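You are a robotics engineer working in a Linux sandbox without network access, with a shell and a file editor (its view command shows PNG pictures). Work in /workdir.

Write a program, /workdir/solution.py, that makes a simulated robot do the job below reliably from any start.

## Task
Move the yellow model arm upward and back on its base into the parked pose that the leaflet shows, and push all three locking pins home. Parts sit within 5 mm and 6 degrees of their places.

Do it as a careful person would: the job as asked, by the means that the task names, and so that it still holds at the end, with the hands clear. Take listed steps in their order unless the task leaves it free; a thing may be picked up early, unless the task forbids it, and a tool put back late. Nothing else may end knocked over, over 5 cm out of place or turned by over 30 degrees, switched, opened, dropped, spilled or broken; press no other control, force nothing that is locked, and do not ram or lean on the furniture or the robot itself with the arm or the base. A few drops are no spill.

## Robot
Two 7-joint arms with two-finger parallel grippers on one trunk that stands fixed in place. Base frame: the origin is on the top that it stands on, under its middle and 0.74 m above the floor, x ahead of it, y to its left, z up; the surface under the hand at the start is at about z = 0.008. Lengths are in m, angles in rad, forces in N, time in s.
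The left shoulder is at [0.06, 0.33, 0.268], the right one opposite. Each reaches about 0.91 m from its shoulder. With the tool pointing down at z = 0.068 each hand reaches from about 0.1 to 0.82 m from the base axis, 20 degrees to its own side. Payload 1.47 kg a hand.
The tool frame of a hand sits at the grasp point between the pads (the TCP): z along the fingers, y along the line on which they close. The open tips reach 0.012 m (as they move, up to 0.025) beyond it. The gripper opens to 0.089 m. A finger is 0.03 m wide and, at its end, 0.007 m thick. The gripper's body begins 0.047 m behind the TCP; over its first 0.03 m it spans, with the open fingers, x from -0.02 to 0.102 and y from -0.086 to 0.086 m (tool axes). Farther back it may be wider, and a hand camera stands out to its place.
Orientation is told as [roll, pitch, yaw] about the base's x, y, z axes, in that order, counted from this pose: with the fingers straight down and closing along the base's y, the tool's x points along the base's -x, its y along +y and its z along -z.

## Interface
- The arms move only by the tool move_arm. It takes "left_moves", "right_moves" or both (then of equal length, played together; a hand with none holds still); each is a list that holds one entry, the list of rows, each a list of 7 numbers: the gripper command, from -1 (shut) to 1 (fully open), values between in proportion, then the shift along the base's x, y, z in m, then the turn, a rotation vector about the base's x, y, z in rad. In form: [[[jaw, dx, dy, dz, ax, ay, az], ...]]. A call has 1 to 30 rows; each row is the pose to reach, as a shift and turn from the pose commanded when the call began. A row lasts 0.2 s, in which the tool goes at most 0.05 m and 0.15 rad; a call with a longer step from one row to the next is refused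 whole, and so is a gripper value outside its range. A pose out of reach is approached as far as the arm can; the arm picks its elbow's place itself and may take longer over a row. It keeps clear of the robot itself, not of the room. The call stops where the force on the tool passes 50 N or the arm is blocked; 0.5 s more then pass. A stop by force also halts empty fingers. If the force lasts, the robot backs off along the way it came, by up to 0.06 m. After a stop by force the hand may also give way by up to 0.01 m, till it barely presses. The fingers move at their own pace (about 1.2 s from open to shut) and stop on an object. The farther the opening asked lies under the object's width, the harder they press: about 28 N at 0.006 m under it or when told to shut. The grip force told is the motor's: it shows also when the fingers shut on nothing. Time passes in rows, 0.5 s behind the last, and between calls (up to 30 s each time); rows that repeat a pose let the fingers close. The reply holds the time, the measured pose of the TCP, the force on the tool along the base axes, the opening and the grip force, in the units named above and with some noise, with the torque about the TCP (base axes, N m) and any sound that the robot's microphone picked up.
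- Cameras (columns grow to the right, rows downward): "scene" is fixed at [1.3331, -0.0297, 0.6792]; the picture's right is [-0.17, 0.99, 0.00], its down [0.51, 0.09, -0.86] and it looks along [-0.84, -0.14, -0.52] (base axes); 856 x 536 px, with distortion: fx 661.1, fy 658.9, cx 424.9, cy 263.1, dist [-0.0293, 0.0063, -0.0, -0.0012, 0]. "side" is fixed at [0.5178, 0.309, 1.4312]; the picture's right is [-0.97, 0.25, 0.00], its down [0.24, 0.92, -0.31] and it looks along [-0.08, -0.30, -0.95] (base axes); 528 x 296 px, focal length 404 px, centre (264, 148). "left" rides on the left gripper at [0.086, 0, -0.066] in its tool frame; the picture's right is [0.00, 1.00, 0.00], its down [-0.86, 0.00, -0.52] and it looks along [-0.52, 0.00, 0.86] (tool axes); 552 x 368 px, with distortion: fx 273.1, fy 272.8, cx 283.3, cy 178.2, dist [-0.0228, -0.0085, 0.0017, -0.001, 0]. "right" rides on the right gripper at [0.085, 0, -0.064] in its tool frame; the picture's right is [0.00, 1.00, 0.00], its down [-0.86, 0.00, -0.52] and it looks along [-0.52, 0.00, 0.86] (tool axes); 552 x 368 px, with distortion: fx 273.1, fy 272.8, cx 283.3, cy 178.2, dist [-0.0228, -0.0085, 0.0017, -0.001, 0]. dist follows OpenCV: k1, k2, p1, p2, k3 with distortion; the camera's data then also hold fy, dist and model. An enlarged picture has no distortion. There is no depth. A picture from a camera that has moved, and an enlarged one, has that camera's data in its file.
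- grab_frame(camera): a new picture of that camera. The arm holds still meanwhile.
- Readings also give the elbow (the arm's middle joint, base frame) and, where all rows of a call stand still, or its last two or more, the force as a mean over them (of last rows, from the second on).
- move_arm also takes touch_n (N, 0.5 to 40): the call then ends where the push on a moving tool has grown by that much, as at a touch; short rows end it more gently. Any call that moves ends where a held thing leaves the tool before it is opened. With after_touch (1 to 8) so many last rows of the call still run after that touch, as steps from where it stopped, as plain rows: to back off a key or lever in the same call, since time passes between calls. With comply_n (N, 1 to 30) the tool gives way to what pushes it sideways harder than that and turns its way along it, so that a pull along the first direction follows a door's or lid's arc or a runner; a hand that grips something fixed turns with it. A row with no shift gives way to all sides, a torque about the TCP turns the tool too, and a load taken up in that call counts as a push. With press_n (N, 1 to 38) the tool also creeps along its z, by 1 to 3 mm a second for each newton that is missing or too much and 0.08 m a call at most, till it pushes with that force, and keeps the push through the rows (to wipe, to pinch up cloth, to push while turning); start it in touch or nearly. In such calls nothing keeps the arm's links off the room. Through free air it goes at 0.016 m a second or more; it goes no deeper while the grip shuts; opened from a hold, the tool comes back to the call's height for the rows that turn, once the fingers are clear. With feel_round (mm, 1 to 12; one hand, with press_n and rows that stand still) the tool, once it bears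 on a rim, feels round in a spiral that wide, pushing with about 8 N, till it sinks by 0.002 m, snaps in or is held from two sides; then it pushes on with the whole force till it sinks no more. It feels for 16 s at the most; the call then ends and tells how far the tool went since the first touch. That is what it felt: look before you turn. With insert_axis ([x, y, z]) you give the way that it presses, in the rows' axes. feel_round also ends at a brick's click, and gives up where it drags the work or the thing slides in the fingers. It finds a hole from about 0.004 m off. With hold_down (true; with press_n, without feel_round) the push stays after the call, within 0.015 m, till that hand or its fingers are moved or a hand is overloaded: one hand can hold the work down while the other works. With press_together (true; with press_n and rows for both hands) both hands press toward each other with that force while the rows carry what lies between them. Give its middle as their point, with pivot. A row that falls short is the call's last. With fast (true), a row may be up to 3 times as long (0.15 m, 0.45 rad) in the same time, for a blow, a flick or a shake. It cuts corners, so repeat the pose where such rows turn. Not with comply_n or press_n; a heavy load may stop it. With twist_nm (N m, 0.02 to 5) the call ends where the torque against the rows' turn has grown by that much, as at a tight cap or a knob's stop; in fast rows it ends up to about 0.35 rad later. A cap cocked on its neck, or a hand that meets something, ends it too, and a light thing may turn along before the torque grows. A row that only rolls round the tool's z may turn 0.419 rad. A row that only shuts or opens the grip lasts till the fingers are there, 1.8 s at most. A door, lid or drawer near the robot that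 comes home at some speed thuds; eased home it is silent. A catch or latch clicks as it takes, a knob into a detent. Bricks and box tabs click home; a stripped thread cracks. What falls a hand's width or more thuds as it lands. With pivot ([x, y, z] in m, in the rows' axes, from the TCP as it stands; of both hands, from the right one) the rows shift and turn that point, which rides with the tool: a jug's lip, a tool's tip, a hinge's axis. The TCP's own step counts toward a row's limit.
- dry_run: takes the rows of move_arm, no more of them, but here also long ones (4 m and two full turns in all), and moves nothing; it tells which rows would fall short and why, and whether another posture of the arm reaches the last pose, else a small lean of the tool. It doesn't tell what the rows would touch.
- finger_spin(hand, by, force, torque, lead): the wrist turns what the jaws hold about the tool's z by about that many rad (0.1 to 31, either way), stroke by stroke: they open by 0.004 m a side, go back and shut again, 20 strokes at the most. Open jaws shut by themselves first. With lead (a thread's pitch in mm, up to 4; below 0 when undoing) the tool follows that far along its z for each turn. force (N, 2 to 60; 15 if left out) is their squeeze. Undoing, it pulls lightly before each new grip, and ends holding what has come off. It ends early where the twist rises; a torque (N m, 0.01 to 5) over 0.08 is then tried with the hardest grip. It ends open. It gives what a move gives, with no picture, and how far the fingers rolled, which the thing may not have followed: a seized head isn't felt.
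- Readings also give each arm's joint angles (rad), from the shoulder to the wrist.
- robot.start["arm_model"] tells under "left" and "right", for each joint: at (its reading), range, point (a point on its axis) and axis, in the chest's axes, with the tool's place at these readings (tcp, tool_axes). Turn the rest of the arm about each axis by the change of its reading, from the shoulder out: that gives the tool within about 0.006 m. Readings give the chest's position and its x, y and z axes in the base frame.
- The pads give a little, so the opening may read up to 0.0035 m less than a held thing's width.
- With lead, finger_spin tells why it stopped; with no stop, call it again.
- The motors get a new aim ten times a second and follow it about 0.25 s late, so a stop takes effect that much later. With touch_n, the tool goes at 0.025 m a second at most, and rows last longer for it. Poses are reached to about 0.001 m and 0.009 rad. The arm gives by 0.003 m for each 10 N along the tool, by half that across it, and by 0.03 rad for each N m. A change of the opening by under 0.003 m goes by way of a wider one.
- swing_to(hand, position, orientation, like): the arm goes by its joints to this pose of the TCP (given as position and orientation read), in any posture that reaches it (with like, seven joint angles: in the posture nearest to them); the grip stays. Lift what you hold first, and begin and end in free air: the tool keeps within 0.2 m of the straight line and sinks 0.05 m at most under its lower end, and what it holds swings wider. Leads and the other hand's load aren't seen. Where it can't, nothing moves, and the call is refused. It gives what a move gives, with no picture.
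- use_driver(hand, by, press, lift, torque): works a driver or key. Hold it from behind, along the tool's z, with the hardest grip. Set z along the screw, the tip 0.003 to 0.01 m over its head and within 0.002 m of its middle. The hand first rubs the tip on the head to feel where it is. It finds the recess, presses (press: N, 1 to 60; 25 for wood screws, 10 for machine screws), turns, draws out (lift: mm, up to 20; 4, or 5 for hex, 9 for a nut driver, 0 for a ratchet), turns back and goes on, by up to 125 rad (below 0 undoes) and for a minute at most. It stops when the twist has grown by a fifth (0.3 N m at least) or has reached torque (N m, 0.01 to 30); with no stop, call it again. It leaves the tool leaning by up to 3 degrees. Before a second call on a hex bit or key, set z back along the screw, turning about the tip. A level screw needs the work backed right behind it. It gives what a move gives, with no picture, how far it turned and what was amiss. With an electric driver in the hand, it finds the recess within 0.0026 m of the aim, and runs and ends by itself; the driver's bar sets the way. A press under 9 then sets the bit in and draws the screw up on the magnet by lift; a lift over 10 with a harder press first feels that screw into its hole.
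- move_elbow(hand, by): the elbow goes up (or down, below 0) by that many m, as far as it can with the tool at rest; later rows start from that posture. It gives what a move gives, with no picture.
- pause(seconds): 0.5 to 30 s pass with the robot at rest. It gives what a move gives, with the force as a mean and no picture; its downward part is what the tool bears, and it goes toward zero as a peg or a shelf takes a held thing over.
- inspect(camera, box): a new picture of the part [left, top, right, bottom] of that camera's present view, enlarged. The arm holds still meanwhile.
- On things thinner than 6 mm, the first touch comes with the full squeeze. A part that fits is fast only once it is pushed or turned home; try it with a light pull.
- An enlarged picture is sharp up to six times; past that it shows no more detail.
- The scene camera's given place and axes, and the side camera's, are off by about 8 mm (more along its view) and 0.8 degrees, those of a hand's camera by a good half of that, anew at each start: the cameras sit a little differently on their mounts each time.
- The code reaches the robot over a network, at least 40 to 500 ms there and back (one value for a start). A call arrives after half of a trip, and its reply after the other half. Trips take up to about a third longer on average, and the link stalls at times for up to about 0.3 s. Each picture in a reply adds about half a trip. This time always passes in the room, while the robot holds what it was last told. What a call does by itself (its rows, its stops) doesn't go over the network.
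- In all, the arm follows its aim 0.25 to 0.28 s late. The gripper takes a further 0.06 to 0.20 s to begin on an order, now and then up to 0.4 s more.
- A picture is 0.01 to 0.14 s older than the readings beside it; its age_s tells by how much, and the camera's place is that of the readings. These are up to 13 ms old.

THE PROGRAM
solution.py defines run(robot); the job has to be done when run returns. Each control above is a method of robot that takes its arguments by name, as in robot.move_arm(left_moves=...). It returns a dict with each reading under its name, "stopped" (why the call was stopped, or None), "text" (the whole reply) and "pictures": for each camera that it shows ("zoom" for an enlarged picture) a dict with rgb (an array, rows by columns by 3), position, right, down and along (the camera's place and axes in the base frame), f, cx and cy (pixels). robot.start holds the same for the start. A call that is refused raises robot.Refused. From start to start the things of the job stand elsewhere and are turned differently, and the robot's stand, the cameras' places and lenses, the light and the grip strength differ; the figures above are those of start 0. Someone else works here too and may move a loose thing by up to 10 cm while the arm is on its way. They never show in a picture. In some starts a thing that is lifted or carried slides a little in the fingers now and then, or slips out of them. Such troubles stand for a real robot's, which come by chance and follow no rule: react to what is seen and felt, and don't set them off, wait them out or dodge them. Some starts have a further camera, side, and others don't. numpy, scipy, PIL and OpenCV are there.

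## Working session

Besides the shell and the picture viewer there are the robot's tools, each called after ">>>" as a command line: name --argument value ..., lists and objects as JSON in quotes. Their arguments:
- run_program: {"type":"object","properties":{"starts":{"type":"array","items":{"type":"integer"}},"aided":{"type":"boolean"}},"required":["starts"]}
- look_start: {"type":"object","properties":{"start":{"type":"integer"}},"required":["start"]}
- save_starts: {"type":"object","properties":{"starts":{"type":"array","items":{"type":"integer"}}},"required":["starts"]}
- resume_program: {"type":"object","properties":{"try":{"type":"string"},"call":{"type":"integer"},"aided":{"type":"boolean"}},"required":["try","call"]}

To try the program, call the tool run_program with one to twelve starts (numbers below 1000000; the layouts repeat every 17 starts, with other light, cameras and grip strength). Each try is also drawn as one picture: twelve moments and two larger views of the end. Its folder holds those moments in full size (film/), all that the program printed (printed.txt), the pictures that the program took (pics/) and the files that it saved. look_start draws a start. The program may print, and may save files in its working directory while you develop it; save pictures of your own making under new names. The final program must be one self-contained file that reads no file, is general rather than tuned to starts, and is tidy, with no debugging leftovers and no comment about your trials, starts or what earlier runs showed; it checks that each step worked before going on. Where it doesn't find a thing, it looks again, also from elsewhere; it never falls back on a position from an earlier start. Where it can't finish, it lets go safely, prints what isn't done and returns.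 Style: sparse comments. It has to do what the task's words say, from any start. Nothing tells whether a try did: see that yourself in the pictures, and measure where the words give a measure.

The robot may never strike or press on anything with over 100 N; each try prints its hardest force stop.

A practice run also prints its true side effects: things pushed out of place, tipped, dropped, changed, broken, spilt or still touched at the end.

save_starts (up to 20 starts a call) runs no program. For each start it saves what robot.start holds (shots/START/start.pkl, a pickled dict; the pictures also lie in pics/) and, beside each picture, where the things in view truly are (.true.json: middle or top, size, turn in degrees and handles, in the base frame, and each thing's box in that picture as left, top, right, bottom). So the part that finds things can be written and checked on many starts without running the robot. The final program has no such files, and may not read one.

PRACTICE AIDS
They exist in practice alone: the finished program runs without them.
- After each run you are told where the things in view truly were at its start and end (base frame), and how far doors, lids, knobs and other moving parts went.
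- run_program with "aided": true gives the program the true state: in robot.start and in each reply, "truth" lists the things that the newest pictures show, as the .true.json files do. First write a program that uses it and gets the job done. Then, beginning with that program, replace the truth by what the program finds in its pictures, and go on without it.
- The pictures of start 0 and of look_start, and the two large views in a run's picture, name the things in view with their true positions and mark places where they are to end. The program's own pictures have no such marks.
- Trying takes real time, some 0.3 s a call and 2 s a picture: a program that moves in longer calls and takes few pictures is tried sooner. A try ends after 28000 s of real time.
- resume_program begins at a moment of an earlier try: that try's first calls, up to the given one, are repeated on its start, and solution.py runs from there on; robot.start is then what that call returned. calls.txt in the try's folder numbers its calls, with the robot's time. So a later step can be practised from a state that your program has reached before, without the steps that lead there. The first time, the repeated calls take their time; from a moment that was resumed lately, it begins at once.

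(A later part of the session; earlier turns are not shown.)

```bash
cd /workdir; cat src/e_plan.py; sed -n 1,250p src/f_job.py
```

```text
# ---------------------------------------------------------------- planning the hands' work

HOVER, LIFT, BITE = 0.08, 0.06, 0.0072
SHUT_TIP = fingertip(0)
PALM_OPENING = 0.051


class Push:
    """One way for a hand to work a joint of the model: a contact that rides on a link."""

    # Link, fingertip's place on it, way off the contact, turn of the fingers, and how far to overdrive.
    CONTACTS = {
        (UPPER, 1): (2, (0.0388, 0.004, 0.115), EX, EZ, 3 * DEG),
        (FORE, -1): (3, (-0.0302, -0.022, 0.1), -EX, EZ, 2.3 * DEG),
        (WRIST, 1): (4, (0, 0.004, 0.033), 0 * EX, EZ, 0.5 * DEG),
        (TURRET, -1): (4, (0, 0.024, 0.033), EY, EZ, 0.3 * DEG),
        (TURRET, 1): (2, (0, 0.028, 0.17), EY, EZ, 1.5 * DEG)}

    def __init__(self, state, joint, flip, lean):
        self.state, self.joint = state[:8].copy(), joint
        way = 1 if PARKED[joint] > state[4 + joint] else -1
        way = way if (joint, way) in self.CONTACTS else -way
        self.link, tip, self.off, x, over = self.CONTACTS[joint, way]
        self.opening = PALM_OPENING if joint == WRIST else 0
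        turn = axes(-EY, x * flip) @ rot(lean * EY)
        corner = np.array([-PAD_HALF * np.sign(turn[1, 0].round(6)), 0, SHUT_TIP])
        self.contact = pose(tip - turn @ corner, turn)
        first, last = state[4 + joint], PARKED[joint] + way * over
        self.angles = np.linspace(first, last, int(abs(last - first) / (4 * DEG)) + 2)

    def at(self, angle, off=0.0, out=0.0):
        self.state[4 + self.joint] = angle
        return link_frames(self.state)[self.link] @ moved(self.contact, self.off * off + EY * out)

    @property
    def approach(self):
        return [self.at(self.angles[0], 0.006, out) for out in (0.08, 0)]

    @property
    def sweep(self):
        return [self.at(angle) for angle in self.angles]

    @property
    def retreat(self):
        return self.away_from(self.at(PARKED[self.joint]))

    def away_from(self, tool):
        near, far = (tool @ inv(self.contact) @ moved(self.contact, self.off * 0.006 + EY * out) for out in (0, 0.05))
        return [near, far, far @ pose(-0.06 * EZ)]

    def fits(self):
        for angle in np.linspace(self.angles[0], PARKED[self.joint], 5):
            poses = [self.at(angle, 0.004, out) for out in (0, 0.015, 0.04)]
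            if tool_gap(poses, self.opening, model_solids(self.state)).min() < 0.001:
                return False
        return True


class Grasp:
    """A way to hold a pin: its pose in the tool frame, and the hand's roll about it from straight above.

    Tilt leans the hand back from the tip, and side 1 has the tip under the hand's camera.
    With ends, the pads take the pin by its two ends, the tip on that side.
    """

    def __init__(self, tilt, side=-1, roll=0, along=0.0, play=0.007, ends=0, cost=0.0):
        self.roll = roll * DEG
        self.cost = cost + abs(roll) * 0.05 + abs(along) * 40 + (0.007 - play) * 100
        self.width = PIN_LENGTH if ends else 2 * (HEAD_R if along < 0.02 else SHAFT_R)
        self.opening = self.width + 2 * play
        flip = -1 if tilt < 0 else 1
        t, side = abs(tilt) * DEG, side * flip
        way, down = np.array([side * np.cos(t), 0, np.sin(t)]), np.array([-side * np.sin(t), 0, np.cos(t)])
        bite = BITE if abs(roll) > 30 else BITE - (self.opening / 2 + 0.007) * abs(np.sin(self.roll))
        length = min(2 * PAD_HALF / np.cos(t), bite / max(np.sin(t) * np.cos(t), 1e-6))
        corner = np.array([-side * PAD_HALF, 0, fingertip(self.width)])
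        middle = corner - down * bite + way * (length / 2 - bite * np.tan(t) - flip * along)
        self.pin = pose(middle - ends * EY * SHAFT / 2, axes(ends * EY if ends else flip * way, down))

    def tool(self, pin):
        return pin @ pose(R=rot(self.roll * EZ)) @ inv(self.pin)


def cheapest_first(grasps):
    return sorted(grasps, key=lambda grasp: grasp.cost)


# With the tip away from the camera, it looks along the pin and shows well where the tip is.
INSERTING = cheapest_first(
    Grasp(tilt, -1, roll, along, play, cost=cost) for tilt, cost in ((20, 0), (10, 0.2), (30, 0.3))
    for roll, along, play in ((0, 0, 0.007), (0, 0, 0.004), (0, -0.004, 0.004), (6, 0, 0.004), (-6, 0, 0.004)))
SHIFTING = cheapest_first(
    [Grasp(tilt, side, roll, along, play, cost=abs(tilt) * 0.015)
     for tilt in (0, 20, 35, -20, -35) for side in (1, -1) for along in (0, 0.007, -0.007, 0.014, 0.031, 0.042)
     for roll, play in ((0, 0.007), (0, 0.003), (10, 0.003), (-10, 0.003)) if tilt == 0 or not 0.01 < along < 0.02]
    + [Grasp(tilt, side, 0, along, play, ends, 0.7 + tilt * 0.015)
       for tilt, along in ((0, 0), (0, 0.012), (0, -0.012), (20, 0), (35, 0), (45, 0)) for side in (1, -1)
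       for ends in (1, -1) for play in (0.006, 0.003)])
STANDING = [Grasp(tilt, side, roll, along) for tilt in (-45, -55, 45) for along in (0.005, 0)
            for side in (1, -1) for roll in range(45, 360, 54)]


def held_width(held):
    return PIN_LENGTH if abs(held[1, 2]) > 0.5 else 2 * HEAD_R


def pick_poses(tool):
    return [tool @ pose(-HOVER * EZ), tool, moved(tool, LIFT * EZ)]


def carry_routes(start, end, held, model):
    """Ways to carry a pin between two tool poses, low ones first; the hand may turn either way round."""
    a, b = (start @ held)[:3, 3], (end @ held)[:3, 3]
    turn = end[:3, :3] @ start[:3, :3].T
    quaternion = Rotation.from_matrix(turn).as_quat()
    yaw = (2 * np.arctan2(quaternion[2], quaternion[3]) + np.pi) % (2 * np.pi) - np.pi
    lean = rotvec(rot(-yaw * EZ) @ turn)
    beside = place(model, (-0.2, 0.1, 0))[:2]
    for yaw in (yaw, yaw - 2 * np.pi * np.sign(yaw))[:1 + (abs(yaw) > 0.9)]:
        routes = []
        for via, height in ((None, 0), ((a + b)[:2] / 2, 0.13), (beside, 0.09), (beside, 0.15)):
            corners = np.array([a, b] if via is None else [a, np.r_[via, height], b])
            run = np.r_[0, np.cumsum(np.linalg.norm(np.diff(corners, axis=0), axis=1) + 1e-4)]
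            for early in (1, 0.6):
                route = []
                for share in np.unique(np.r_[np.linspace(0, 1, 11), run / run[-1]].round(4)):
                    done = min(1, share / early)
                    R = rot(done * yaw * EZ) @ rot(share * lean) @ start[:3, :3]
                    route.append(pose([np.interp(share * run[-1], run, c) for c in corners.T] - R @ held[:3, 3], R))
                routes.append(route)
        yield routes


def best_carry(hand, postures, start, end, after, held, solids, model):
    """The cheapest carry from these postures at the start: cost, index of the posture, poses. None if there is none."""
    found = []
    for routes in carry_routes(start, end, held, model):
        for extra, route in enumerate(routes):
            if tool_gap(dense(route, 0.025, 0.2), held_width(held), solids + [hand.arm.column], held, 0.012).min() < 0.008:
                continue
            for cost, first, _ in hand.rate(postures, route + after, solids)[:1]:
                turning = sum(np.linalg.norm(rotvec(B[:3, :3] @ A[:3, :3].T)) for A, B in zip(route, route[1:]))
                found.append((cost + 0.05 * extra + 0.1 * turning, np.abs(postures - first).sum(1).argmin(), route))
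            break
    return min(found, key=lambda f: f[0], default=None)


class Insertion:
    """Tool poses for putting a held pin into a hole, with the hand at some angle round it."""

    def __init__(self, hole, angle, held):
        self.hole, self.angle, self.held = hole, angle, held
        corners = np.array([[x, 0, fingertip(2 * HEAD_R)] for x in (PAD_HALF, -PAD_HALF)])
        self.lead = place(inv(held), corners)[:, 2].max() - HEAD_HALF
        self.depth = SHAFT - max(self.lead, 0) - 0.007

    def at(self, depth, aside=(0, 0)):
        return self.hole @ pose(R=rot(self.angle * EZ)) @ pose((*aside, depth - PIN_TIP)) @ inv(self.held)

    def reached(self, tool):
        return place(inv(self.hole) @ tool @ self.held, PIN_TIP * EZ)[2]

    def pusher(self):
        """The same for the shut fingers' leading edge on the back of the head."""
        edge = max(([x, 0, SHUT_TIP] for x in (PAD_HALF, -PAD_HALF)), key=lambda p: p @ self.held[:3, 2])
        turn = self.held[:3, :3]
        return Insertion(self.hole, self.angle, pose(edge + turn @ (-0.002, 0, HEAD_HALF), turn))

    def gap(self, solids):
        push = self.pusher()
        return min(tool_gap([self.at(d) for d in (self.depth, 0.01, -0.01, -0.04)], 0.028, solids).min(),
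                   tool_gap([push.at(d) for d in (SHAFT + 0.002, 0.02)], 0, solids).min())


# ---------------------------------------------------------------- the job

MOST_STEPS, MOST_SETBACKS = 45, 16


class Job:
    def __init__(self, robot):
        self.robot, self.state = robot, robot.start
        self.hands = self.left, self.right = [Hand(self, name) for name in HANDS]
        self.lenses = {name: View(picture, name) for name, picture in robot.start["pictures"].items()}
        self.mounts = {hand.name: inv(hand.pose) @ self.lenses[hand.name].told for hand in self.hands}
        self.scene, self.rack = None, None
        self.calibrated, self.failed = set(), set()
        self.pins, self.glimpsed = [], []
        self.tried, self.entered, self.home = {}, {}, set()
        self.unsure, self.setbacks = False, 0

    # -------- what is where

    @property
    def model(self):
        return self.scene.frames[0]

    def hole(self, index):
        _, link, mouth, way = HOLES[index]
        return self.scene.frames[link] @ pose(mouth, square_to(way))

    def seated(self, index):
        return self.hole(index) @ pose((self.entered[index] - PIN_TIP) * EZ)

    def body(self, hand):
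        return hand.arm.solids(hand.joints, hand.width)

    def obstacles(self, hand, without=None, roaming=False, model=True):
        """What a hand must keep off. A roaming hand also stays above all loose things, wherever they are."""
        solids = [s.at(self.model) for s in FIXTURES] + POST + self.body(self.hands[hand is self.left])
        solids.append(TABLE.at(moved(self.model, 0.03 * roaming * EZ)))
        solids += model_solids(self.scene.x) if model else []
        solids += [RACK.at(self.rack)] if self.rack is not None else []
        solids += [s for pin in self.pins if pin is not without for s in pin_solids(pin)]
        return solids + [s for index in self.entered for s in pin_solids(self.seated(index))]

    # -------- looking

    def lens(self, camera):
        lens = self.lenses[camera]
        if camera in HANDS:
            lens.told = self.hands[HANDS.index(camera)].pose @ self.mounts[camera]
        return self.scene.correct(lens) if self.scene else lens

    def look(self, camera, points=None, margin=0.0):
        """A new picture, enlarged round the points as far as that helps."""
        lens, zoom = self.lens(camera), None
        if points is not None:
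            uv = lens.project(np.array(points)).clip(0, lens.size)
            span = (np.ptp(uv, axis=0) + 2 * margin * lens.scale(np.mean(points, 0))) / lens.size
            half = lens.size * max(span.max(), 1 / 6) / 2
            if span.max() < 0.85:
                middle = ((uv.min(0) + uv.max(0)) / 2).clip(half, lens.size - half)
                zoom = [int(v) for v in np.r_[middle - half, middle + half]]
        reply = self.robot.inspect(camera=camera, box=zoom) if zoom else self.robot.grab_frame(camera=camera)
        view = View(reply["pictures"]["zoom" if zoom else camera], camera, self.screens(camera))
        return self.scene.correct(view) if self.scene else view

    def screens(self, camera):
        return [s for hand in self.hands for s in self.body(hand) if camera != hand.name or s.name != "camera"] + POST

    def look_at_model(self, camera):
        return self.look(camera, np.vstack([s.corners for s in model_solids(self.scene.x)[1:]]), 0.02)

    def go_to_one_of(self, hand, poses):
        """Take the hand to the easiest of the poses."""
        solids = self.obstacles(hand, roaming=True)
        ways = []
        for rank, T in enumerate(poses):
            if tool_gap([T], hand.width, solids + [hand.arm.column])[0] > 0.025:
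                ways += [(cost + 0.05 * rank, q, T) for cost, q, _ in hand.options([T], solids)[:1]]
            if ways and min(way[0] for way in ways) < 0.7:
                break
        if not ways:
            raise Trouble(f"the {hand.name} hand can't get to where it should go")
        _, q, T = min(ways, key=lambda way: way[0])
        hand.swing(q, solids)
        hand.go([T], settle=1)

    def view_from(self, hand, target, distance, azimuth, elevation, rolls=(0, 45, -45, 90, -90, 135, -135, 180)):
        """Point a hand's camera at a place of the model frame, from about this direction (degrees)."""
        poses = []
        for turn, rise, back in ((0, 0, 0), (20, 0, 0), (-20, 10, 0), (0, -20, 0), (0, 15, 0.06), (180, -20, 0.06)):
            a, e = (azimuth + turn) * DEG, (elevation + rise) * DEG
            out, right = np.array([np.cos(a) * np.cos(e), np.sin(a) * np.cos(e), np.sin(e)]), rot(a * EZ) @ EY
            camera = self.model @ pose(target + out * (distance + back), axes(-out, right))
            poses += [camera @ pose(R=rot(roll * DEG * EZ) @ rot(-0.1 * EX)) @ inv(HAND_CAMERA) for roll in rolls]
        self.go_to_one_of(hand, poses)

    def stow(self, hand):
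        """Take a hand up and out of the other's way."""
        base, outward = hand.arm.points[0] * (1, 1, 0), 90 if hand is self.left else 25
        poses = []
        for heading, reach, height in ((0, 0.48, 0.45), (10, 0.45, 0.5), (-20, 0.4, 0.5), (-10, 0.5, 0.55)):
            way = self.model[:3, :3] @ rot((outward + heading) * DEG * EZ) @ EX
            poses += [pose(base + reach * way + height * EZ, axes(-EZ, rot(a * DEG * EZ) @ way)) for a in (-90, 90, 0)]
        self.go_to_one_of(hand, poses)

    # -------- finding the model

    def find_model(self):
        views = [View(picture, name, self.screens(name)) for name, picture in self.robot.start["pictures"].items()]
        self.scene = Scene.locate(views)
        for hand in self.hands:
            hand.move([moved(hand.aim, 0.07 * EZ)])
        if self.scene is None:
            views += [self.look(name) for name in self.lenses]
            self.scene = Scene.locate(views)
        if self.scene is None:
            raise Trouble("the model arm is not to be seen")
        self.stow(self.right)
        for azimuth, elevation, rolls in ((165, 60, (180, 135, -135, 90)), (140, 35, (90, 60, 120)),
                                          (120, 35, (-90, -60, -120)), (115, 20, (0, 30, -30))):
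            try:
                self.view_from(self.left, (0.06, 0.03, 0.12), 0.36, azimuth, elevation, rolls)
            except Trouble:
                continue
            views.append(self.look_at_model("left"))
        views += [self.look_at_model(name) for name in self.lenses if name not in HANDS]
        scene = Scene.locate(views)
        if scene is None or np.diag(scene.cov)[:3].max() > 0.001 ** 2:
            raise Trouble("the model arm could not be measured")
        self.scene = scene
        self.calibrated.add(self.left)

    def calibrate(self, hand):
        if hand in self.calibrated:
            return
        views = []
        for azimuth, elevation, rolls in ((-150, 50, (0, 45, -45, 180)), (170, 45, (90, -90, 135, -135))):
            self.view_from(hand, (0, 0, 0.13), 0.36, azimuth, elevation, rolls)
            views.append(self.look_at_model(hand.name))
        fit = self.scene.fit(views, (24, 16, 12, 8, 6, 4, 3, 2))
        if fit.support("upper", "elbow", "block") < 0.5:
            raise Trouble(f"the {hand.name} camera does not show the model as expected")
        self.scene.accept(fit)
        self.calibrated.add(hand)

    def measure_joints(self):
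        """Fit the joints to new pictures; failing that, look from elsewhere and search each joint's range."""
        groups = (("disc", "upright"), ("upper",), ("elbow", "fore"), ("wrist", "palm"))

        def worth(fit):
            return min(fit.support(*names) for names in groups)

        views = [self.look_at_model("left"), self.look_at_model("scene")]
        fit = self.scene.fit(views, (12, 8, 6, 4, 3, 2))
        if worth(fit) < 0.45:
            self.view_from(self.left, (0.04, 0.02, 0.18), 0.42, 100 + self.scene.joints[TURRET] / DEG, 20)
            views.append(self.look_at_model("left"))
            fit = self.scene.fit(views, (12, 8, 6, 4, 3, 2))
        for joint in (TURRET, UPPER, FORE, WRIST) * 2:
            if worth(fit) >= 0.45:
                break
            self.scene.cov[4 + joint, 4 + joint] += 1
            for angle in np.linspace(WORKING[joint], PARKED[joint], 7):
                start = fit.x.copy()
                start[4 + joint] = angle
                other = self.scene.fit(views, (16, 12, 8, 6, 4, 3, 2), start)
                fit = other if other.good.mean() > fit.good.mean() else fit
        if worth(fit) < 0.3:
            raise Trouble("the model's joints could not be measured")
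        self.scene.accept(fit)

    # -------- parking the model

    def unparked(self):
        """The joints that are out of place, in the leaflet's order. One that has its pin in is in place."""
        off = np.abs(self.scene.joints - PARKED) > np.array([1.2, 1.0, 1.0, 3.0]) * DEG
        return [j for j in (UPPER, FORE, WRIST, TURRET) if off[j] and j not in [LOCKED_BY[i] for i in self.entered]]

    def work_joint(self, joint):
        hand = self.left
        fixed = self.obstacles(hand, model=False) + model_solids(self.scene.x)[:3]
        fixed = [s for s in fixed if s.name not in ("head", "shaft", "tip")]
        ways = []
        for lean in np.array([0, 25, -25, 40, -40]) * DEG:
            for flip in (1, -1):
                push = Push(self.scene.x, joint, flip, lean)
                poses = push.approach + push.sweep + push.retreat
                if push.fits() and tool_gap(dense(poses), push.opening, fixed).min() > 0.004:
                    ways += [(cost + abs(lean), q, push) for cost, q, _ in hand.options(poses, fixed)[:1]]
            if ways and min(way[0] for way in ways) < 1.2:
                break
        if not ways:
            raise Trouble(f"the hand can't get at the {JOINT_NAMES[joint]}")
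        _, q, push = min(ways, key=lambda way: way[0])
        hand.grip(push.opening)
        hand.swing(q, self.obstacles(hand, roaming=True))
        hand.go([push.approach[0], push.at(push.angles[0], 0.006, 0.04)], step=0.02)
        retreat = None
        try:
            hand.go(push.approach[1:], step=0.005, touch_n=6)
            if joint == WRIST:
                hand.grip(0.034)
            hand.move(push.sweep, step=0.009, turn=0.075, touch_n=22)
            if np.linalg.norm(hand.pose[:3, 3] - push.sweep[-1][:3, 3]) < 0.02:
                retreat = push.retreat
            self.scene.expect(joint, PARKED[joint])
        finally:
            hand.grip(push.opening)
            retreat = retreat or push.away_from(hand.pose)
            hand.move(retreat[:1], step=0.005)
            hand.move(retreat[1:], step=0.02, settle=2)

    def park(self, joint):
        try:
            self.work_joint(joint)
        finally:
            self.measure_joints()

    # -------- finding the pins

    def heads_in(self, view):
        """Red heads on the bench, leaving out the leaflet's drawings and the pins that are in."""
        decoys = [s.at(self.model) for s in FIXTURES if s.name != "pallet"] + model_solids(self.scene.x)[3:]
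        heads = []
        for head, _ in red_heads(view):
            x, y, _ = place(inv(self.model), head)
            seated = any(view.miss(self.seated(i)[:3, 3], head) < 0.018 for i in self.entered)
            if x > -0.7 and -0.56 < y < 0.27 and not seated and first_hit(decoys, view.eye, unit([head - view.eye]))[0] < 0:
                heads.append(head)
        return heads

    def measure_pin(self, hand, head, blinds):
        view = self.look(hand.name, [head], 0.06)
        view.screens += blinds
        return loose_pin(view, head)

    def scan(self, hand, target=None):
        """Bring the pins and the rack up to date from where the hand is; the target pin is measured afresh."""
        view, blinds = self.look(hand.name), model_solids(self.scene.x)
        view.screens += blinds
        holes = rack_holes(view, self.model)
        rack = find_rack(view, holes)
        if rack is None and self.rack is not None:
            spots = place(self.rack, RACK_HOLES)
            gone = all(np.linalg.norm(hole - spot) > 0.005 for hole in holes for spot in spots)
            rack = None if gone and view.shows(spots).sum() > 1 else self.rack
        self.rack = rack
        if rack is not None:
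            blinds.append(RACK.at(rack))
            view.screens.append(blinds[-1])
        heads, unseen, seen = self.heads_in(view), [], []
```

```bash
cd /workdir; sed -n 251,620p src/f_job.py
```

```text
        for pin in self.pins:
            if pin is not target and any(view.miss(pin[:3, 3], head) < 0.004 for head in heads):
                seen.append(pin)
            elif pin is not target and not view.shows(pin[:3, 3] + np.vstack([np.eye(3), -EX, -EY]) * HEAD_R).all():
                unseen.append(pin)
        for head in heads:
            if not any(view.miss(pin[:3, 3], head) < 0.013 for pin in seen + unseen):
                pin = self.measure_pin(hand, head, blinds)
                self.glimpsed += [head] if pin is None else []
                seen += [] if pin is None else [pin]
        self.pins = seen + unseen[:max(len(HOLES) - len(self.entered) - len(seen), 0)]

    def survey(self):
        """Look over the bench until the rack and all loose pins are known."""
        def unknown(heads):
            for head in heads:
                if not any(np.linalg.norm(pin[:3, 3] - head) < 0.02 for pin in self.pins):
                    yield place(inv(self.model), head)

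        def places():
            yield (-0.26, 0.09, 0)
            yield from unknown(self.glimpsed[:3])
            for camera in self.lenses:
                yield from unknown([] if camera in HANDS else self.heads_in(self.look(camera))[:4])
            for target in ((-0.2, -0.12, 0), (-0.36, 0.16, 0), (0.05, 0.14, 0), (-0.42, -0.05, 0), (-0.08, -0.16, 0)):
                self.glimpsed = []
                yield target
                yield from unknown(self.glimpsed[:3])

        self.glimpsed = []
        for target in places():
            try:
                self.view_from(self.left, target, 0.36, 90, 85, (0, 90, -90, 180, 45, -45, 135, -135))
            except Trouble:
                continue
            self.scan(self.left)
            if self.rack is not None and len(self.pins) + len(self.entered) >= len(HOLES):
                return

    # -------- planning for the pins

    def picks(self, hand, pin, grasps):
        """The grasps by which the hand can pick a pin up, each with its poses and the postures that serve."""
        solids = self.obstacles(hand, without=pin) + [hand.arm.column]
        ground = [s for s in solids if s.name in ("table", "plate")]
        others = [s for s in solids if s not in ground]
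        for grasp in grasps:
            if (hand, grasp, *np.round(pin[:2, 3] / 0.02)) in self.failed:
                continue
            poses = pick_poses(grasp.tool(pin))
            if min(tool_gap(poses[1:2], width, ground)[0] for width in (grasp.opening, grasp.width)) < 0.0006:
                continue
            if (tool_gap(poses[1:2], grasp.opening, others)[0] < 0.0015
                    or tool_gap(dense(poses[:2], 0.01), grasp.opening, others).min() < 0.0015
                    or tool_gap(dense(poses[1:], 0.015), grasp.width, others).min() < 0.0015):
                continue
            options = hand.options(poses, solids[:-1])[:8]
            if options:
                yield grasp, poses, options

    def plan_insertion(self, pin, index):
        """The best way to pick this pin and put it straight into a hole: cost, grasp, posture, insertion, carry."""
        hand, solids, plans = self.left, self.obstacles(self.left, without=pin), []
        tilts = set()
        for grasp, poses, options in self.picks(hand, pin, INSERTING):
            if (tilt := round(grasp.pin[2, 2], 2)) in tilts:
                continue
            tilts.add(tilt)
            lifted = np.array([last for _, _, last in options])
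            for angle in np.arange(0, 360, 30) * DEG:
                insertion = Insertion(self.hole(index), angle, grasp.pin)
                front, deep = insertion.at(-0.04), insertion.at(insertion.depth)
                gap = -1 if front[2, 2] > 0.1 else insertion.gap(solids)
                carry = gap > 0.0025 and best_carry(hand, lifted, poses[2], front, [deep], grasp.pin, solids, self.model)
                if carry:
                    cost, k, route = carry
                    cost += grasp.cost + 0.7 * options[k][0] + 200 * max(0.005 - gap, 0)
                    plans.append((cost, grasp, options[k][1], insertion, route))
            if plans and min(plan[0] for plan in plans) < 2:
                break
        return min(plans, key=lambda plan: plan[0], default=None)

    def resting_places(self, without=None):
        """Poses in which a pin lies free on the bench and handy for the left hand, the roomiest first."""
        things = [s for s in self.obstacles(self.left, without) if s.low[2] < 0.04 and s.name != "table"]
        things.append(self.left.arm.column)
        grid = np.mgrid[-0.36:-0.14:0.02, -0.1:0.19:0.02, HEAD_R:1].reshape(3, -1).T
        spots = place(self.model, grid)
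        from_base = np.linalg.norm((spots - self.left.arm.points[0])[:, :2], axis=1)
        merit = (gap(spots[:, None], 0, things, 0.075) - 0.4 * np.maximum(0.33 - from_base, 0)
                 - 0.15 * np.maximum(grid[:, 0] + 0.2, 0) - 0.1 * np.abs(grid[:, 1] - 0.13))
        for _ in range(5):
            spot = spots[merit.argmax()]
            merit[np.linalg.norm(spots - spot, axis=1) < 0.05] = -1
            for heading in (-135, 180, -90, 135, 90, -45, 45, 0):
                pin = pin_pose(spot, self.model[:3, :3] @ rot(heading * DEG * EZ) @ EX)
                if gap(place(pin, np.outer((0, 0.03, 0.055), EZ)), 0, things) > 0.02:
                    yield pin

    def plan_lay_down(self, hand, postures, start, held, places, without=None):
        """How to lay a held pin down in the first of the places that the hand gets to: posture, carry, last pose."""
        solids, width = self.obstacles(hand, without), held_width(held)
        loose = [s for s in solids if s.name != "table"]
        for pin in places:
            tool = pin @ inv(held)
            sunk = max(0.0, 0.001 - tool_gap([tool], width, [TABLE.at(self.model)])[0])
            hover, tool, above = pick_poses(moved(tool, sunk * EZ))
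            if sunk > 0.015 or tool_gap(dense([above, tool, hover]), width + 0.014, loose).min() < 0.005:
                continue
            carry = best_carry(hand, postures, start, above, [tool, hover], held, solids, self.model)
            if carry:
                return *carry[1:], tool
        return None

    def handy_places(self, index, without):
        """Resting places from which a pin can go straight into this hole, the easiest first."""
        pins, places = self.pins, []
        self.pins = [pin for pin in pins if pin is not without]
        for pin in self.resting_places():
            plan = self.plan_insertion(pin, index)
            places += [(plan[0], len(places), pin)] if plan else []
            if sum(cost < 2.5 for cost, _, _ in places) >= 5:
                break
        self.pins = pins
        return [pin for _, _, pin in sorted(places)]

    # -------- handling the pins

    def pick(self, hand, pin, grasp, posture, onward):
        """Pick a pin up after a last look; False if it, or something near it, is no longer as planned."""
        attempt, rack = (hand, grasp, *np.round(pin[:2, 3] / 0.02)), self.rack
        self.failed.add(attempt)
        hand.grip(grasp.opening)
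        hand.swing(posture, self.obstacles(hand, roaming=True))
        hand.go(pick_poses(grasp.tool(pin))[:1], settle=1)
        self.scan(hand, pin)
        seen = min(self.pins, key=lambda p: np.linalg.norm(p[:3, 3] - pin[:3, 3]), default=None)
        if seen is None:
            return False
        if (np.linalg.norm(seen[:3, 3] - pin[:3, 3]) > 0.008 or seen[:3, 2] @ pin[:3, 2] < 0.97
                or rack is not None and (self.rack is None or np.linalg.norm((self.rack - rack)[:3, 3]) > 0.005)):
            return False
        heading = np.arctan2(*seen[1::-1, 2]) - np.arctan2(*pin[1::-1, 2]) if abs(pin[2, 2]) < 0.7 else 0
        tool = grasp.tool(pose(seen[:3, 3], rot(heading * EZ) @ pin[:3, :3]))
        tool = moved(tool, EZ * max(0.0, 0.0012 - tool_gap([tool], grasp.width, [TABLE.at(self.model)])[0]))
        poses, solids = pick_poses(tool), self.obstacles(hand, without=seen)
        if (tool_gap(dense(poses[:2], 0.01), grasp.opening, solids).min() < 0
                or not hand.can_follow(poses + onward, solids) or not hand.reaches(poses + onward)):
            return False
        self.pins = [p for p in self.pins if p is not seen]
        try:
            hand.go([tool @ pose(-0.05 * EZ)], step=0.015)
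            hand.move([tool @ pose(-0.012 * EZ)], step=0.005, touch_n=5) or hand.move([tool], step=0.002, touch_n=5)
            if np.linalg.norm(hand.pose[:3, 3] - tool[:3, 3]) > 0.003:
                raise Trouble("the fingers met something on the way down to a pin")
            hand.grip(0)
            if abs(hand.width - grasp.width) > 0.003:
                raise Trouble("the fingers did not close on the pin")
        except Trouble:
            hand.grip(grasp.opening)
            hand.move(poses[:1], step=0.015)
            raise
        self.failed.discard(attempt)
        hand.held = grasp.pin
        hand.go(poses[2:], step=0.015)
        return True

    def lay_down(self, hand, route, tool):
        hand.go(route, step=0.02)
        hand.move([moved(tool, 0.012 * EZ)], step=0.005, touch_n=4) or hand.move(
            [moved(tool, -0.001 * EZ)], step=0.002, touch_n=3)
        if hand.pose[2, 3] > tool[2, 3] + 0.03:
            hand.move(route[-1:], step=0.01)
            raise Trouble("something is in the way of laying the pin down")
        hand.held = None
        hand.grip(hand.width + 0.012)
        hand.go([hand.aim @ pose(-HOVER * EZ)], step=0.015)

    def free_hand(self, hand):
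        """Lay down whatever the hand still holds."""
        if hand.held is None or hand.width < 0.004:
            hand.held = None
            return
        for rise in (0, 0.04):
            places = list(self.resting_places())
            plan = self.plan_lay_down(hand, hand.joints[None], moved(hand.aim, rise * EZ), hand.held,
                                      places[self.setbacks % 3 * 8:] + places)
            if plan:
                return self.lay_down(hand, *plan[1:])
        raise Trouble("there is no place to lay the pin down")

    def shift_pin(self, index):
        """Move some pin to where it can be picked for its hole, with whichever hand gets at one; False if none does."""
        for hand in self.hands:
            if hand is self.right:
                self.stow(self.left)
            for pin in self.pins:
                places = None
                for grasp, poses, options in self.picks(hand, pin, SHIFTING if abs(pin[2, 2]) < 0.6 else STANDING):
                    places = self.handy_places(index, pin) if places is None else places
                    lifted = np.array([last for _, _, last in options])
                    plan = self.plan_lay_down(hand, lifted, poses[2], grasp.pin, places, pin)
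                    if plan:
                        k, route, tool = plan
                        self.calibrate(hand)
                        if self.pick(hand, pin, grasp, options[k][1], route):
                            self.lay_down(hand, route, tool)
                        return True
        return False

    def measure_held(self, hand, grasp):
        pin = hand.pose @ hand.held
        view = self.look(hand.name, place(pin, [-HEAD_HALF * EZ, PIN_TIP * EZ]), 0.016)
        held = held_pin(view, hand.pose, grasp) if abs(hand.width - 2 * HEAD_R) < 0.003 else None
        if held is None:
            raise Trouble("the pin does not sit in the fingers as it should")
        hand.held = held

    def insert(self, index, planned):
        """Put the held pin into its hole as far as the fingers allow, and let go only if it is in."""
        hand, out, insertion = self.left, -planned.hole[:3, 2], planned
        self.tried[index] = planned
        try:
            for aside in np.array([(0, 0), (0, 0), (3, 0), (-3, 0), (0, 2.5), (0, -2.5), (6, 0), (-6, 0)]) * MM:
                self.measure_held(hand, planned.held)
                insertion = Insertion(planned.hole, planned.angle, hand.held)
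                poses, solids = [insertion.at(d, aside) for d in (-0.008, insertion.depth)], self.obstacles(hand)
                if insertion.depth < 0.018 or insertion.gap(solids) < 0.0005 or not hand.can_follow(poses, solids):
                    raise Trouble("the pin has slid too far in the fingers")
                hand.go(poses[:1], step=0.01, settle=1)
                if hand.move(poses[1:], step=0.002, touch_n=5) and insertion.reached(hand.pose) > 0.005:
                    hand.move(poses[1:], step=0.0015, touch_n=10)
                depth = insertion.reached(hand.pose)
                if depth > min(insertion.depth - 0.003, 0.02) and abs(hand.width - 2 * HEAD_R) < 0.003:
                    break
                hand.go([moved(hand.pose, out * (depth + 0.02))], step=0.006, settle=1)
            else:
                raise Trouble(f"the {HOLES[index][0]} does not find its hole")
        except Trouble:
            hand.move([moved(hand.pose, out * (insertion.reached(hand.pose) + 0.04))], step=0.01)
            self.unsure = True
            raise
        hand.held, self.tried[index], self.entered[index] = None, insertion, depth
        hand.grip(0.028)
        hand.go([moved(hand.aim, out * (depth + 0.025))], step=0.008)

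    def push_home(self, index):
        """Push a pin's head with the shut fingers until it bears on the model."""
        hand, push, depth = self.left, self.tried[index].pusher(), self.entered[index]
        hand.grip(0)
        hand.go([push.at(depth - 0.02), push.at(depth - 0.008)], step=0.008)
        for force in (6, 14):
            touched = hand.move([push.at(SHAFT + 0.012)], step=0.0015, touch_n=force)
            depth = push.reached(hand.pose)
            if depth > SHAFT - 0.002:
                break
        hand.go([push.at(min(depth, SHAFT) - 0.01), push.at(-0.02)], step=0.01)
        self.entered[index] = min(depth, SHAFT)
        if not touched or not SHAFT - 0.002 < depth < SHAFT + 0.004:
            self.unsure = True
            raise Trouble(f"the {HOLES[index][0]} was not felt to go home")
        self.home.add(index)

    def push_again(self, index):
        hand, insertion = self.left, self.tried[index]
        insertion.hole = self.hole(index)
        poses = [insertion.pusher().at(depth) for depth in (-0.02, SHAFT)]
        options = hand.options(poses, self.obstacles(hand))
        if not options:
            raise Trouble(f"the hand can't get at the {HOLES[index][0]}")
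        hand.grip(0)
        hand.swing(options[0][1], self.obstacles(hand, roaming=True))
        self.push_home(index)

    def bring_pin(self, index):
        """One go at getting a loose pin into this hole, or at least to a better place."""
        self.survey()
        if not self.pins:
            raise Trouble("no loose pin is to be seen")
        plans = [(*plan, pin) for pin in self.pins if (plan := self.plan_insertion(pin, index))]
        if not plans:
            if not self.shift_pin(index):
                self.failed.clear()
                self.pins = []
                raise Trouble("no hand gets at a loose pin")
            return
        _, grasp, posture, insertion, route, pin = min(plans, key=lambda plan: plan[0])
        if self.pick(self.left, pin, grasp, posture, route + [insertion.at(insertion.depth)]):
            self.left.go(route, step=0.02, turn=0.14, settle=1)
            self.insert(index, insertion)
            self.push_home(index)

    def check_model(self):
        """Look at the model from the pin side: its joints, and where the pins' heads are."""
        self.left.grip(FULL_WIDTH)
        self.scene.expect(WRIST, self.scene.joints[WRIST])
        missing = list(self.tried)
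        for azimuth, elevation in ((125, 25), (150, 40)):
            self.view_from(self.left, (-0.02, 0.03, 0.17), 0.34, azimuth, elevation)
            self.measure_joints()
            for index in list(missing):
                hole = self.hole(index)
                depth = seated_depth(self.look("left", [place(hole, -0.02 * EZ)], 0.04), hole)
                if depth is not None:
                    missing.remove(index)
                    self.entered[index] = min(depth, SHAFT)
            if not any(index in self.entered for index in missing):
                break
        self.entered = {index: depth for index, depth in self.entered.items() if index not in missing}
        self.home = {index for index in self.home if self.entered.get(index, 0) > SHAFT - 0.003}
        self.unsure = False

    # -------- the whole

    def undone(self):
        if self.scene is None:
            return ["finding the model arm"]
        return ([f"parking the {JOINT_NAMES[joint]}" for joint in self.unparked()]
                + [f"pushing the {hole[0]} home" for index, hole in enumerate(HOLES) if index not in self.home])

    def next_step(self):
        """Do what is due; True once everything is done and has been looked over."""
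        index = min(set(range(len(HOLES))) - self.home, default=None)
        for hand in self.hands:
            self.free_hand(hand)
        if self.right in self.calibrated:
            self.stow(self.right)
        if self.left not in self.calibrated:
            self.find_model()
        elif self.unsure or not self.undone():
            self.check_model()
            return not self.undone()
        elif self.unparked():
            self.park(self.unparked()[0])
        elif index in self.entered:
            self.push_again(index)
        else:
            self.bring_pin(index)
        return False

    def let_go(self, hand):
        """Put down what the hand holds and take it clear of everything."""
        self.free_hand(hand)
        self.stow(hand)


def run(robot):
    job = Job(robot)
    for _ in range(MOST_STEPS):
        try:
            if job.next_step():
                print("The model arm is parked and its three pins are home.")
                return
        except (Trouble, robot.Refused) as trouble:
            print(trouble)
            job.setbacks += 1
            if job.setbacks > MOST_SETBACKS:
                break
    for hand in job.hands if job.scene else ():
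        try:
            job.let_go(hand)
        except (Trouble, robot.Refused) as trouble:
            print(trouble)
    print("Not done:", ", ".join(job.undone()) or "the last look at the result")
```

```bash
cd /workdir; cat dev/z_dev.py dev/sim.py dev/off.py dev/lay.py
```

```text
import pickle, time, traceback, zlib
np.set_printoptions(precision=1, suppress=True, linewidth=200)
class Rec:
    def __init__(s, r): s.r=r; s.start=r.start; s.Refused=r.Refused; s.log=[]; s.truth=None; s.n=0
    def __getattr__(s, k):
        f=getattr(s.r,k)
        def g(**kw):
            try: out=f(**kw); s.n+=1
            except s.Refused as e:
                if k=='swing_to': print('   REFUSED',kw['hand'],JOB[0].state[kw['hand']+'_joint angles'],'->',[round(v,2) for v in kw['like']],[round(v,3) for v in kw['position']],e)
                raise
            if k in('inspect','grab_frame'): s.truth=out.get('truth')
            if k=='dry_run' and any('fall short' in x for x in out): print('   DRY',out['text'][:600])
            if k in('move_arm','swing_to') and (out['stopped'] and 'as was asked' not in out['stopped'] or 'ound' in out['text']): print('   #',s.n,out['stopped'],[l for l in out['text'].split('\n') if 'ound' in l])
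            return out
        return g
def trace(cls,name,after=None):
    f=getattr(cls,name)
    def g(self,*a,**k):
        t=time.process_time(); ok='FAIL'
        try:
            r=f(self,*a,**k); ok=''; return r
        finally:
            j=JOB[0]
            try: txt=after(self,a,r) if after and not ok else ''
            except Exception as e: txt=repr(e)
            print(f"[{j.robot.n} {j.state['time_s']:.0f}s cpu{time.process_time()-t:.1f}] {name}",*[getattr(x,'name',x) for x in a if isinstance(x,(int,Hand))],ok,txt)
    setattr(cls,name,g)
JOB=[None]
def tj(j):
    d={t['name'][6:]:t['now'] for t in j.robot.truth or [] if 'now' in t}; return [d.get(n) for n in JOINT_NAMES]
def pinerr(j,P):
    c=place(P,.022*EZ); T=[t for t in j.robot.truth or [] if t['name']=='locking pin']
    if not T: return ''
    t=min(T,key=lambda t:np.linalg.norm(t['centre']-c)); return f"err {(c-t['centre'])*1000} tilt {np.arccos(abs(P[2,2]))/DEG:.1f}/{t['tilt']} yaw {(np.arctan2(P[1,2],P[0,2])/DEG-90-t['yaw']+90)%180-90:.1f}"
def mp(j,P): Q=inv(j.model)@P; return f"{Q[:3,3]*1000} h{np.arctan2(Q[1,2],Q[0,2])/DEG:.0f} r{np.arcsin(Q[2,2])/DEG:.0f}"
_look=Job.look
def look(self,camera,points=None,margin=0.):
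    v=_look(self,camera,points,margin)
    import sys
    self.robot.log.append(dict(tag=sys._getframe(1).f_code.co_name,cam=camera,n=self.robot.n,pic=dict(rgb=v.rgb.astype('u1'),position=v.told[:3,3],right=v.told[:3,0],down=v.told[:3,1],along=v.told[:3,2],f=v.focal[0],fy=v.focal[1],cx=v.centre[0],cy=v.centre[1],dist=v.dist),box=None,
        x=None if self.scene is None else self.scene.x.copy(),truth=self.robot.truth,points=points,hands={h.name:(h.pose,h.joints,h.width,h.held) for h in self.hands}))
    return v
Job.look=look
_hp=held_pin
def held_pin(view,tool,grasp):
    r=_hp(view,tool,grasp)
    if r is not None: D=inv(grasp)@r; f=_fp(view,tool@r,(.002,.001,.002,.012,.05),(3,2))[1]; print('   held: sup',[round(float(f.support(n)),2) for n in('head','shaft','tip')],'shift',D[:3,3]*1000,'pitch %.1f'%(rotvec(D[:3,:3])[1]/DEG),pinerr(JOB[0],tool@r))
    return r
_fp=fit_pin
def fit_pin(*a):
    r=_fp(*a); return r
_mv=Hand.move
def mv(self,poses,**k):
    r=_mv(self,poses,**k)
    if 'touch_n' in k and (r or np.linalg.norm(self.read('ft_force'))>3): print('   guarded',k['touch_n'],'STOP' if r else 'ok','short %.1f'%(np.linalg.norm(self.pose[:3,3]-poses[-1][:3,3])*1000),'F',self.read('ft_force'))
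    return r
Hand.move=mv
trace(Job,'find_model',lambda j,a,r:f"{j.scene.x[:3]*1000} {j.scene.x[3:8]/DEG} sd {np.sqrt(np.diag(j.scene.cov))[:3]*1e4} left {j.scene.x[20:26]*1000}")
trace(Job,'measure_joints',lambda j,a,r:f"{j.scene.joints/DEG} {tj(j)} {j.scene.x[:3]*1000}")
trace(Job,'measure_pin',lambda j,a,r:'None' if r is None else mp(j,r)+' '+pinerr(j,r))
_pk=Job.pick
def pk(self,hand,pin,g,q,on):
    print('   grasp',hand.name,mp(self,pin),'tilt %.0f'%(np.arcsin(g.pin[2,2])/DEG),'way',g.pin[:3,2],'roll %.0f'%(g.roll/DEG),'open %.3f cost %.2f'%(g.opening,g.cost),q); return _pk(self,hand,pin,g,q,on)
Job.pick=pk
if 0: trace(Job,'plan_insertion',lambda j,a,r:'None' if r is None else f"cost {r[0]:.2f} tilt {np.arcsin(r[1].pin[2,2])/DEG:.0f} roll {r[1].roll/DEG:.0f} open {r[1].opening:.3f} psi {r[3].angle/DEG:.0f}")
trace(Job,'insert',lambda j,a,r:f"depth {j.entered[a[0]]*1000:.1f} psi {a[1].angle/DEG:.0f}")
trace(Job,'pick',lambda j,a,r:f"{r} w {a[0].width}")
trace(Job,'scan',lambda j,a,r:f"pins {len(j.pins)} rack {None if j.rack is None else (inv(j.model)@j.rack)[:2,3]*1000}")
for n in('work_joint','push_home','push_again','shift_pin','lay_down','check_model','calibrate'): trace(Job,n)
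_sd=seated_depth
def seated_depth(*a):
    r=_sd(*a); print('   seated',r); return r
_init=Job.__init__
def init(self,robot): JOB[0]=self; _init(self,robot)
Job.__init__=init
_run=run
def run(robot):
    rec=Rec(robot)
    try: _run(rec)
    except Exception: traceback.print_exc(); print(traceback.format_exc())
    finally: open('log.pkl','wb').write(pickle.dumps(rec.log))
from off import *
import sol,sys,io,contextlib,traceback
class Fake(R):
    def bind(s,job): s.job=job
    def reply(s): s.job.state['stopped']=None; return s.job.state
    def move_arm(s,**k):
        for h in s.job.hands:
            if h.name+'_moves' in k:
                rows=np.array(k[h.name+'_moves'][0]); P=[pose(h.aim[:3,3]+r[1:4],rot(r[4:])@h.aim[:3,:3]) for r in rows]
                paths,room=h.arm.follow(h.joints[None],P)
                if room[0]<-.02: print('   !! room',room[0])
                setq(s.job,h,paths[0,-1]); w=(rows[-1,0]+1)/2*FULL_WIDTH
                if w==0 and s.want: w=s.want
                else: s.want=0
                s.job.state[h.name+'_width']=w
        r=s.reply()
        if k.get('touch_n') in(6,14) and s.pushing is not None:
            setq(s.job,s.job.left,s.job.left.arm.follow(s.job.left.joints[None],[s.pushing]*2)[0][0,-1]); r=s.reply(); r['stopped']='touch'
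        return r
    def swing_to(s,hand,position,orientation,like): setq(s.job,s.job.hands[HANDS.index(hand)],like); return s.reply()
    def dry_run(s,**k): return {}
class SJ(Job):
    def find_model(s):
        for h in s.hands: h.move([moved(h.aim,.07*EZ)])
        s.stow(s.right); s.calibrated.add(s.left)
    def calibrate(s,h):
        if h not in s.calibrated:
            for az,el,rolls in ((-150, 50, (0, 45, -45, 180)), (170, 45, (90, -90, 135, -135))): s.view_from(h,(0,0,.13),.36,az,el,rolls)
        s.calibrated.add(h)
    def scan(s,h,t=None): s.pins=list(s.true)
    def measure_held(s,h,g): pass
    def check_model(s): s.view_from(s.left,(-.02,.03,.17),.34,125,25); s.unsure=False
    def pick(s,h,pin,g,q,on):
        h.grip(g.opening); gr=h.grip
        def grip(w): s.robot.want=g.width if w==0 else 0; gr(w)
        h.grip=grip
        try: r=Job.pick(s,h,pin,g,q,on)
        finally: del h.grip
        P=inv(s.model)@pin
        s.notes.append(f"{h.name[0].upper()}({P[0,3]*1000:.0f},{P[1,3]*1000:.0f},{np.arctan2(P[1,2],P[0,2])/DEG:.0f})"+('' if g in INSERTING else f"shift{'E' if g.width>.05 else ''}{g.cost:.1f}")+('' if r else 'NO'))
        if r: s.true=[p for p in s.true if p is not pin]
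        return r
    def lay_down(s,h,route,tool):
        P=tool@h.held; Job.lay_down(s,h,route,tool); s.true.append(pin_pose(np.r_[P[:2,3],.009],P[:3,2]*[1,1,0]))
    def push_home(s,i):
        s.robot.pushing=s.tried[i].pusher().at(SHAFT)
        try: Job.push_home(s,i)
        finally: s.robot.pushing=None
def trial(n,seed=None):
    j0=mkjob(n); r=Fake(n); r.want=0; r.pushing=None; job=SJ(r); r.bind(job); job.state=dict(job.state); job.scene=j0.scene; job.rack=j0.rack; job.true=list(j0.pins); job.notes=[]
    if seed is not None:
        rng=np.random.default_rng(seed*100+n); i=rng.integers(3); P=job.true[i]; job.pins=job.true
        things=[s for s in job.obstacles(job.left,without=P) if s.name!='table' and s.low[2]<.03]+[job.left.arm.column,job.right.arm.column]
        for _ in range(100):
            a=rng.uniform(0,7); d=rot(rng.uniform(-.6,.6)*EZ)@(P[:3,2]*[1,1,0]); Q=pin_pose(np.r_[P[:2,3]+rng.uniform(.05,.1)*np.array([np.cos(a),np.sin(a)]),.009],d)
            if gap(place(Q,np.outer([-.002,.002,.02,.03,.04,.051],EZ)),np.array([.009,.009,.004,.004,.004,.004]),things)>0 and place(inv(job.model),Q[:3,3])[1]<.235: job.true[i]=Q; break
        job.pins=[]
    t=time.time(); ok=False; errs=[]
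    for k in range(20):
        try:
            if job.next_step(): ok=True; break
        except Trouble as e:
            errs.append(str(e)); job.setbacks+=1
            if job.setbacks>1: break
    left=[(place(inv(job.model),P[:3,3])[:2]*1000).round().tolist()+[round(np.arctan2(*(inv(job.model)@P)[1::-1,2])/DEG)] for P in job.true]
    print(n,seed,'ok' if ok else f'FAIL {left}',f'{time.time()-t:.0f}s',' '.join(job.notes),errs or '',flush=True)
if __name__=='__main__':
    for a in sys.argv[1:]:
        n,_,seed=a.partition(':'); trial(int(n),int(seed) if seed else None)
import pickle,numpy as np,time,sys
from sol import *
from lay import layout
np.set_printoptions(precision=3,suppress=True,linewidth=200)
class R:
    class Refused(Exception): pass
    def __init__(s,n): s.start=pickle.load(open(f'/workdir/shots/{n}/start.pkl','rb'))
def setq(job,hand,q):
    T=hand.arm.forward(np.array(q)[None])[0][0]; st=job.state=dict(job.state); n=hand.name
    st[n+'_position']=T[:3,3]; st[n+'_orientation']=Rotation.from_matrix(T[:3,:3]@TOOL_DOWN).as_euler('xyz'); st[n+'_joint angles']=np.array(q); hand.aim=hand.pose
def mkjob(n,joints=PARKED):
    job=Job(R(n)); L=layout(n); O=[x for x in L if x['name']=='model turret'][0]['pivot']
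    job.scene=Scene(np.r_[O[0],O[1],0,-45*DEG]); job.scene.x[4:8]=joints
    for x in L:
        if x['name']=='locking pin rack': job.rack=pose([*x['centre'][:2],0],rot(EZ*x['yaw']*DEG))
        if x['name']=='locking pin':
            a=(x['yaw']+90)*DEG; e=(90-x['tilt'])*DEG; d=np.array([np.cos(a)*np.cos(e),np.sin(a)*np.cos(e),-np.sin(e)])
            if abs(e)<.2 and x['centre'][2]>.0095: d[2]*=-1
            job.pins.append(pin_pose(np.array(x['centre'])-.022*d,d))
    setq(job,job.right,[-0.35,0.1,0,1.35,0,1.69,-2.8])
    return job
import json,pickle,numpy as np
def layout(s):
    th={}
    for c in ('scene','side','left','right'):
        try: t=json.load(open(f'/workdir/shots/{s}/pics/000_{c}.true.json'))
        except: continue
        for x in t['things']: th[(x['name'],tuple(x['centre']))]=x
    return list(th.values())
if __name__=='__main__':
  for s in range(17):
    L=layout(s); O=np.array([x for x in L if x['name']=='model turret'][0]['pivot']); a=np.radians(-45); M=np.array([[np.cos(a),np.sin(a),0],[-np.sin(a),np.cos(a),0],[0,0,1]])
    print(s,O[:2],'lbase',(M@(np.array([.06,.33,0])-O))[:2].round(3), ' | '.join(f"{x['name'][-4:]} {(M@(np.array(x['centre'])-O)*1000)[:2].round().astype(int)} {(x['yaw']+45+(90 if x['name'][-3:]=='pin' else 0)+180)%360-180:.0f} t{x['tilt']}" for x in L if 'pin' in x['name'] or x['name'] in('leaflet',)), {x['name'] for x in L if 'pin' not in x['name'] and 'model' not in x['name']})
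```

```bash
cd /workdir/dev; python lay.py | cut -c1-260; OMP_NUM_THREADS=1 python sim.py 4
```

```text
0 [ 0.396 -0.184] lbase [-0.601  0.126]  pin [-375   -9] -135 t90 |  pin [-221  -72] 149 t90 |  pin [-190  159] 16 t90 | rack [-240   50] -180 t0 | flet [ 354 -204] -169 t0 {'leaflet'}
1 [ 0.325 -0.113] lbase [-0.501  0.126]  pin [-293  -35] 178 t90 |  pin [-202  137] 103 t90 |  pin [-124 -133] -180 t90 | rack [-240   50] -180 t0 set()
2 [ 0.325 -0.113] lbase [-0.501  0.126]  pin [-255  -25] -153 t90 |  pin [-250  149] 164 t90 |  pin [-166  173] 163 t90 | rack [-240   50] -180 t0 set()
3 [ 0.325 -0.113] lbase [-0.501  0.126]  pin [-163 -144] -27 t90 |  pin [-194  125] -4 t90 |  pin [-119   44] 91 t90 | rack [-240   50] -180 t0 set()
4 [ 0.325 -0.113] lbase [-0.501  0.126]  pin [-238  173] -137 t90 |  pin [-353  122] -32 t90 |  pin [-231  -57] 1 t90 | rack [-240   50] -180 t0 set()
5 [ 0.396 -0.184] lbase [-0.601  0.126]  pin [-187 -100] 70 t90 |  pin [-358  190] 132 t90 |  pin [-162  125] 77 t90 | rack [-252  -58] 161 t0 set()
6 [ 0.396 -0.184] lbase [-0.601  0.126]  pin [-184  -79] 67 t90 |  pin [-175  120] 167 t90 |  pin [-303  -74] -33 t90 | flet [ 422 -275] 178 t0 | rack [-240   50] -180 t0 {'leaflet'}
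7 [ 0.396 -0.184] lbase [-0.601  0.126]  pin [-276  174] -15 t90 |  pin [-151  -81] -111 t90 |  pin [-232  188] -169 t83 | rack [-240   50] -180 t0 set()
8 [ 0.325 -0.113] lbase [-0.501  0.126]  pin [-146  -88] -3 t90 |  pin [-371  148] -7 t90 |  pin [-243  155] -168 t90 | rack [-240   50] -180 t0 set()
9 [ 0.396 -0.184] lbase [-0.601  0.126]  pin [-345  163] 91 t90 |  pin [-228  161] -74 t90 |  pin [-210  211] -87 t90 | rack [-240   50] -180 t0 set()
10 [ 0.325 -0.113] lbase [-0.501  0.126]  pin [-381   -6] -55 t90 |  pin [-196  175] 93 t90 |  pin [-110  100] -52 t94 | rack [-240   50] -180 t0 set()
11 [ 0.396 -0.184] lbase [-0.601  0.126]  pin [-127  143] 10 t93 |  pin [-338  164] -91 t90 |  pin [-251  -25] 155 t90 | rack [-240   50] -180 t0 set()
12 [ 0.396 -0.184] lbase [-0.601  0.126]  pin [-226 -151] -132 t90 |  pin [-383   10] -33 t90 |  pin [-361   57] 109 t90 | rack [-240   50] -180 t0 | flet [ 433 -243] 172 t0 {'leaflet'}
13 [ 0.396 -0.184] lbase [-0.601  0.126]  pin [-180  -67] -114 t90 |  pin [-306  -69] -167 t90 |  pin [-199  -10] -145 t90 | rack [-240   50] -180 t0 set()
14 [ 0.325 -0.113] lbase [-0.501  0.126]  pin [-194  135] 148 t90 |  pin [-302  135] 30 t90 |  pin [-413  -16] -14 t90 | rack [-240   50] -180 t0 set()
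15 [ 0.325 -0.113] lbase [-0.501  0.126]  pin [-131   -1] 63 t90 |  pin [-289  251] -113 t68 |  pin [-363   30] -132 t90 | rack [-240   50] -180 t0 set()
16 [ 0.396 -0.184] lbase [-0.601  0.126]  pin [-188  -42] 34 t90 |  pin [-163  129] 2 t90 |  pin [-293  173] 87 t90 | rack [-240   50] -180 t0 set()
4 None FAIL [[-253.0, -58.0, 1]] 5s L(-222,188,-137) L(-372,134,-32)shift0.5 L(-180,160,90) ['no hand gets at a loose pin', 'no hand gets at a loose pin']
```

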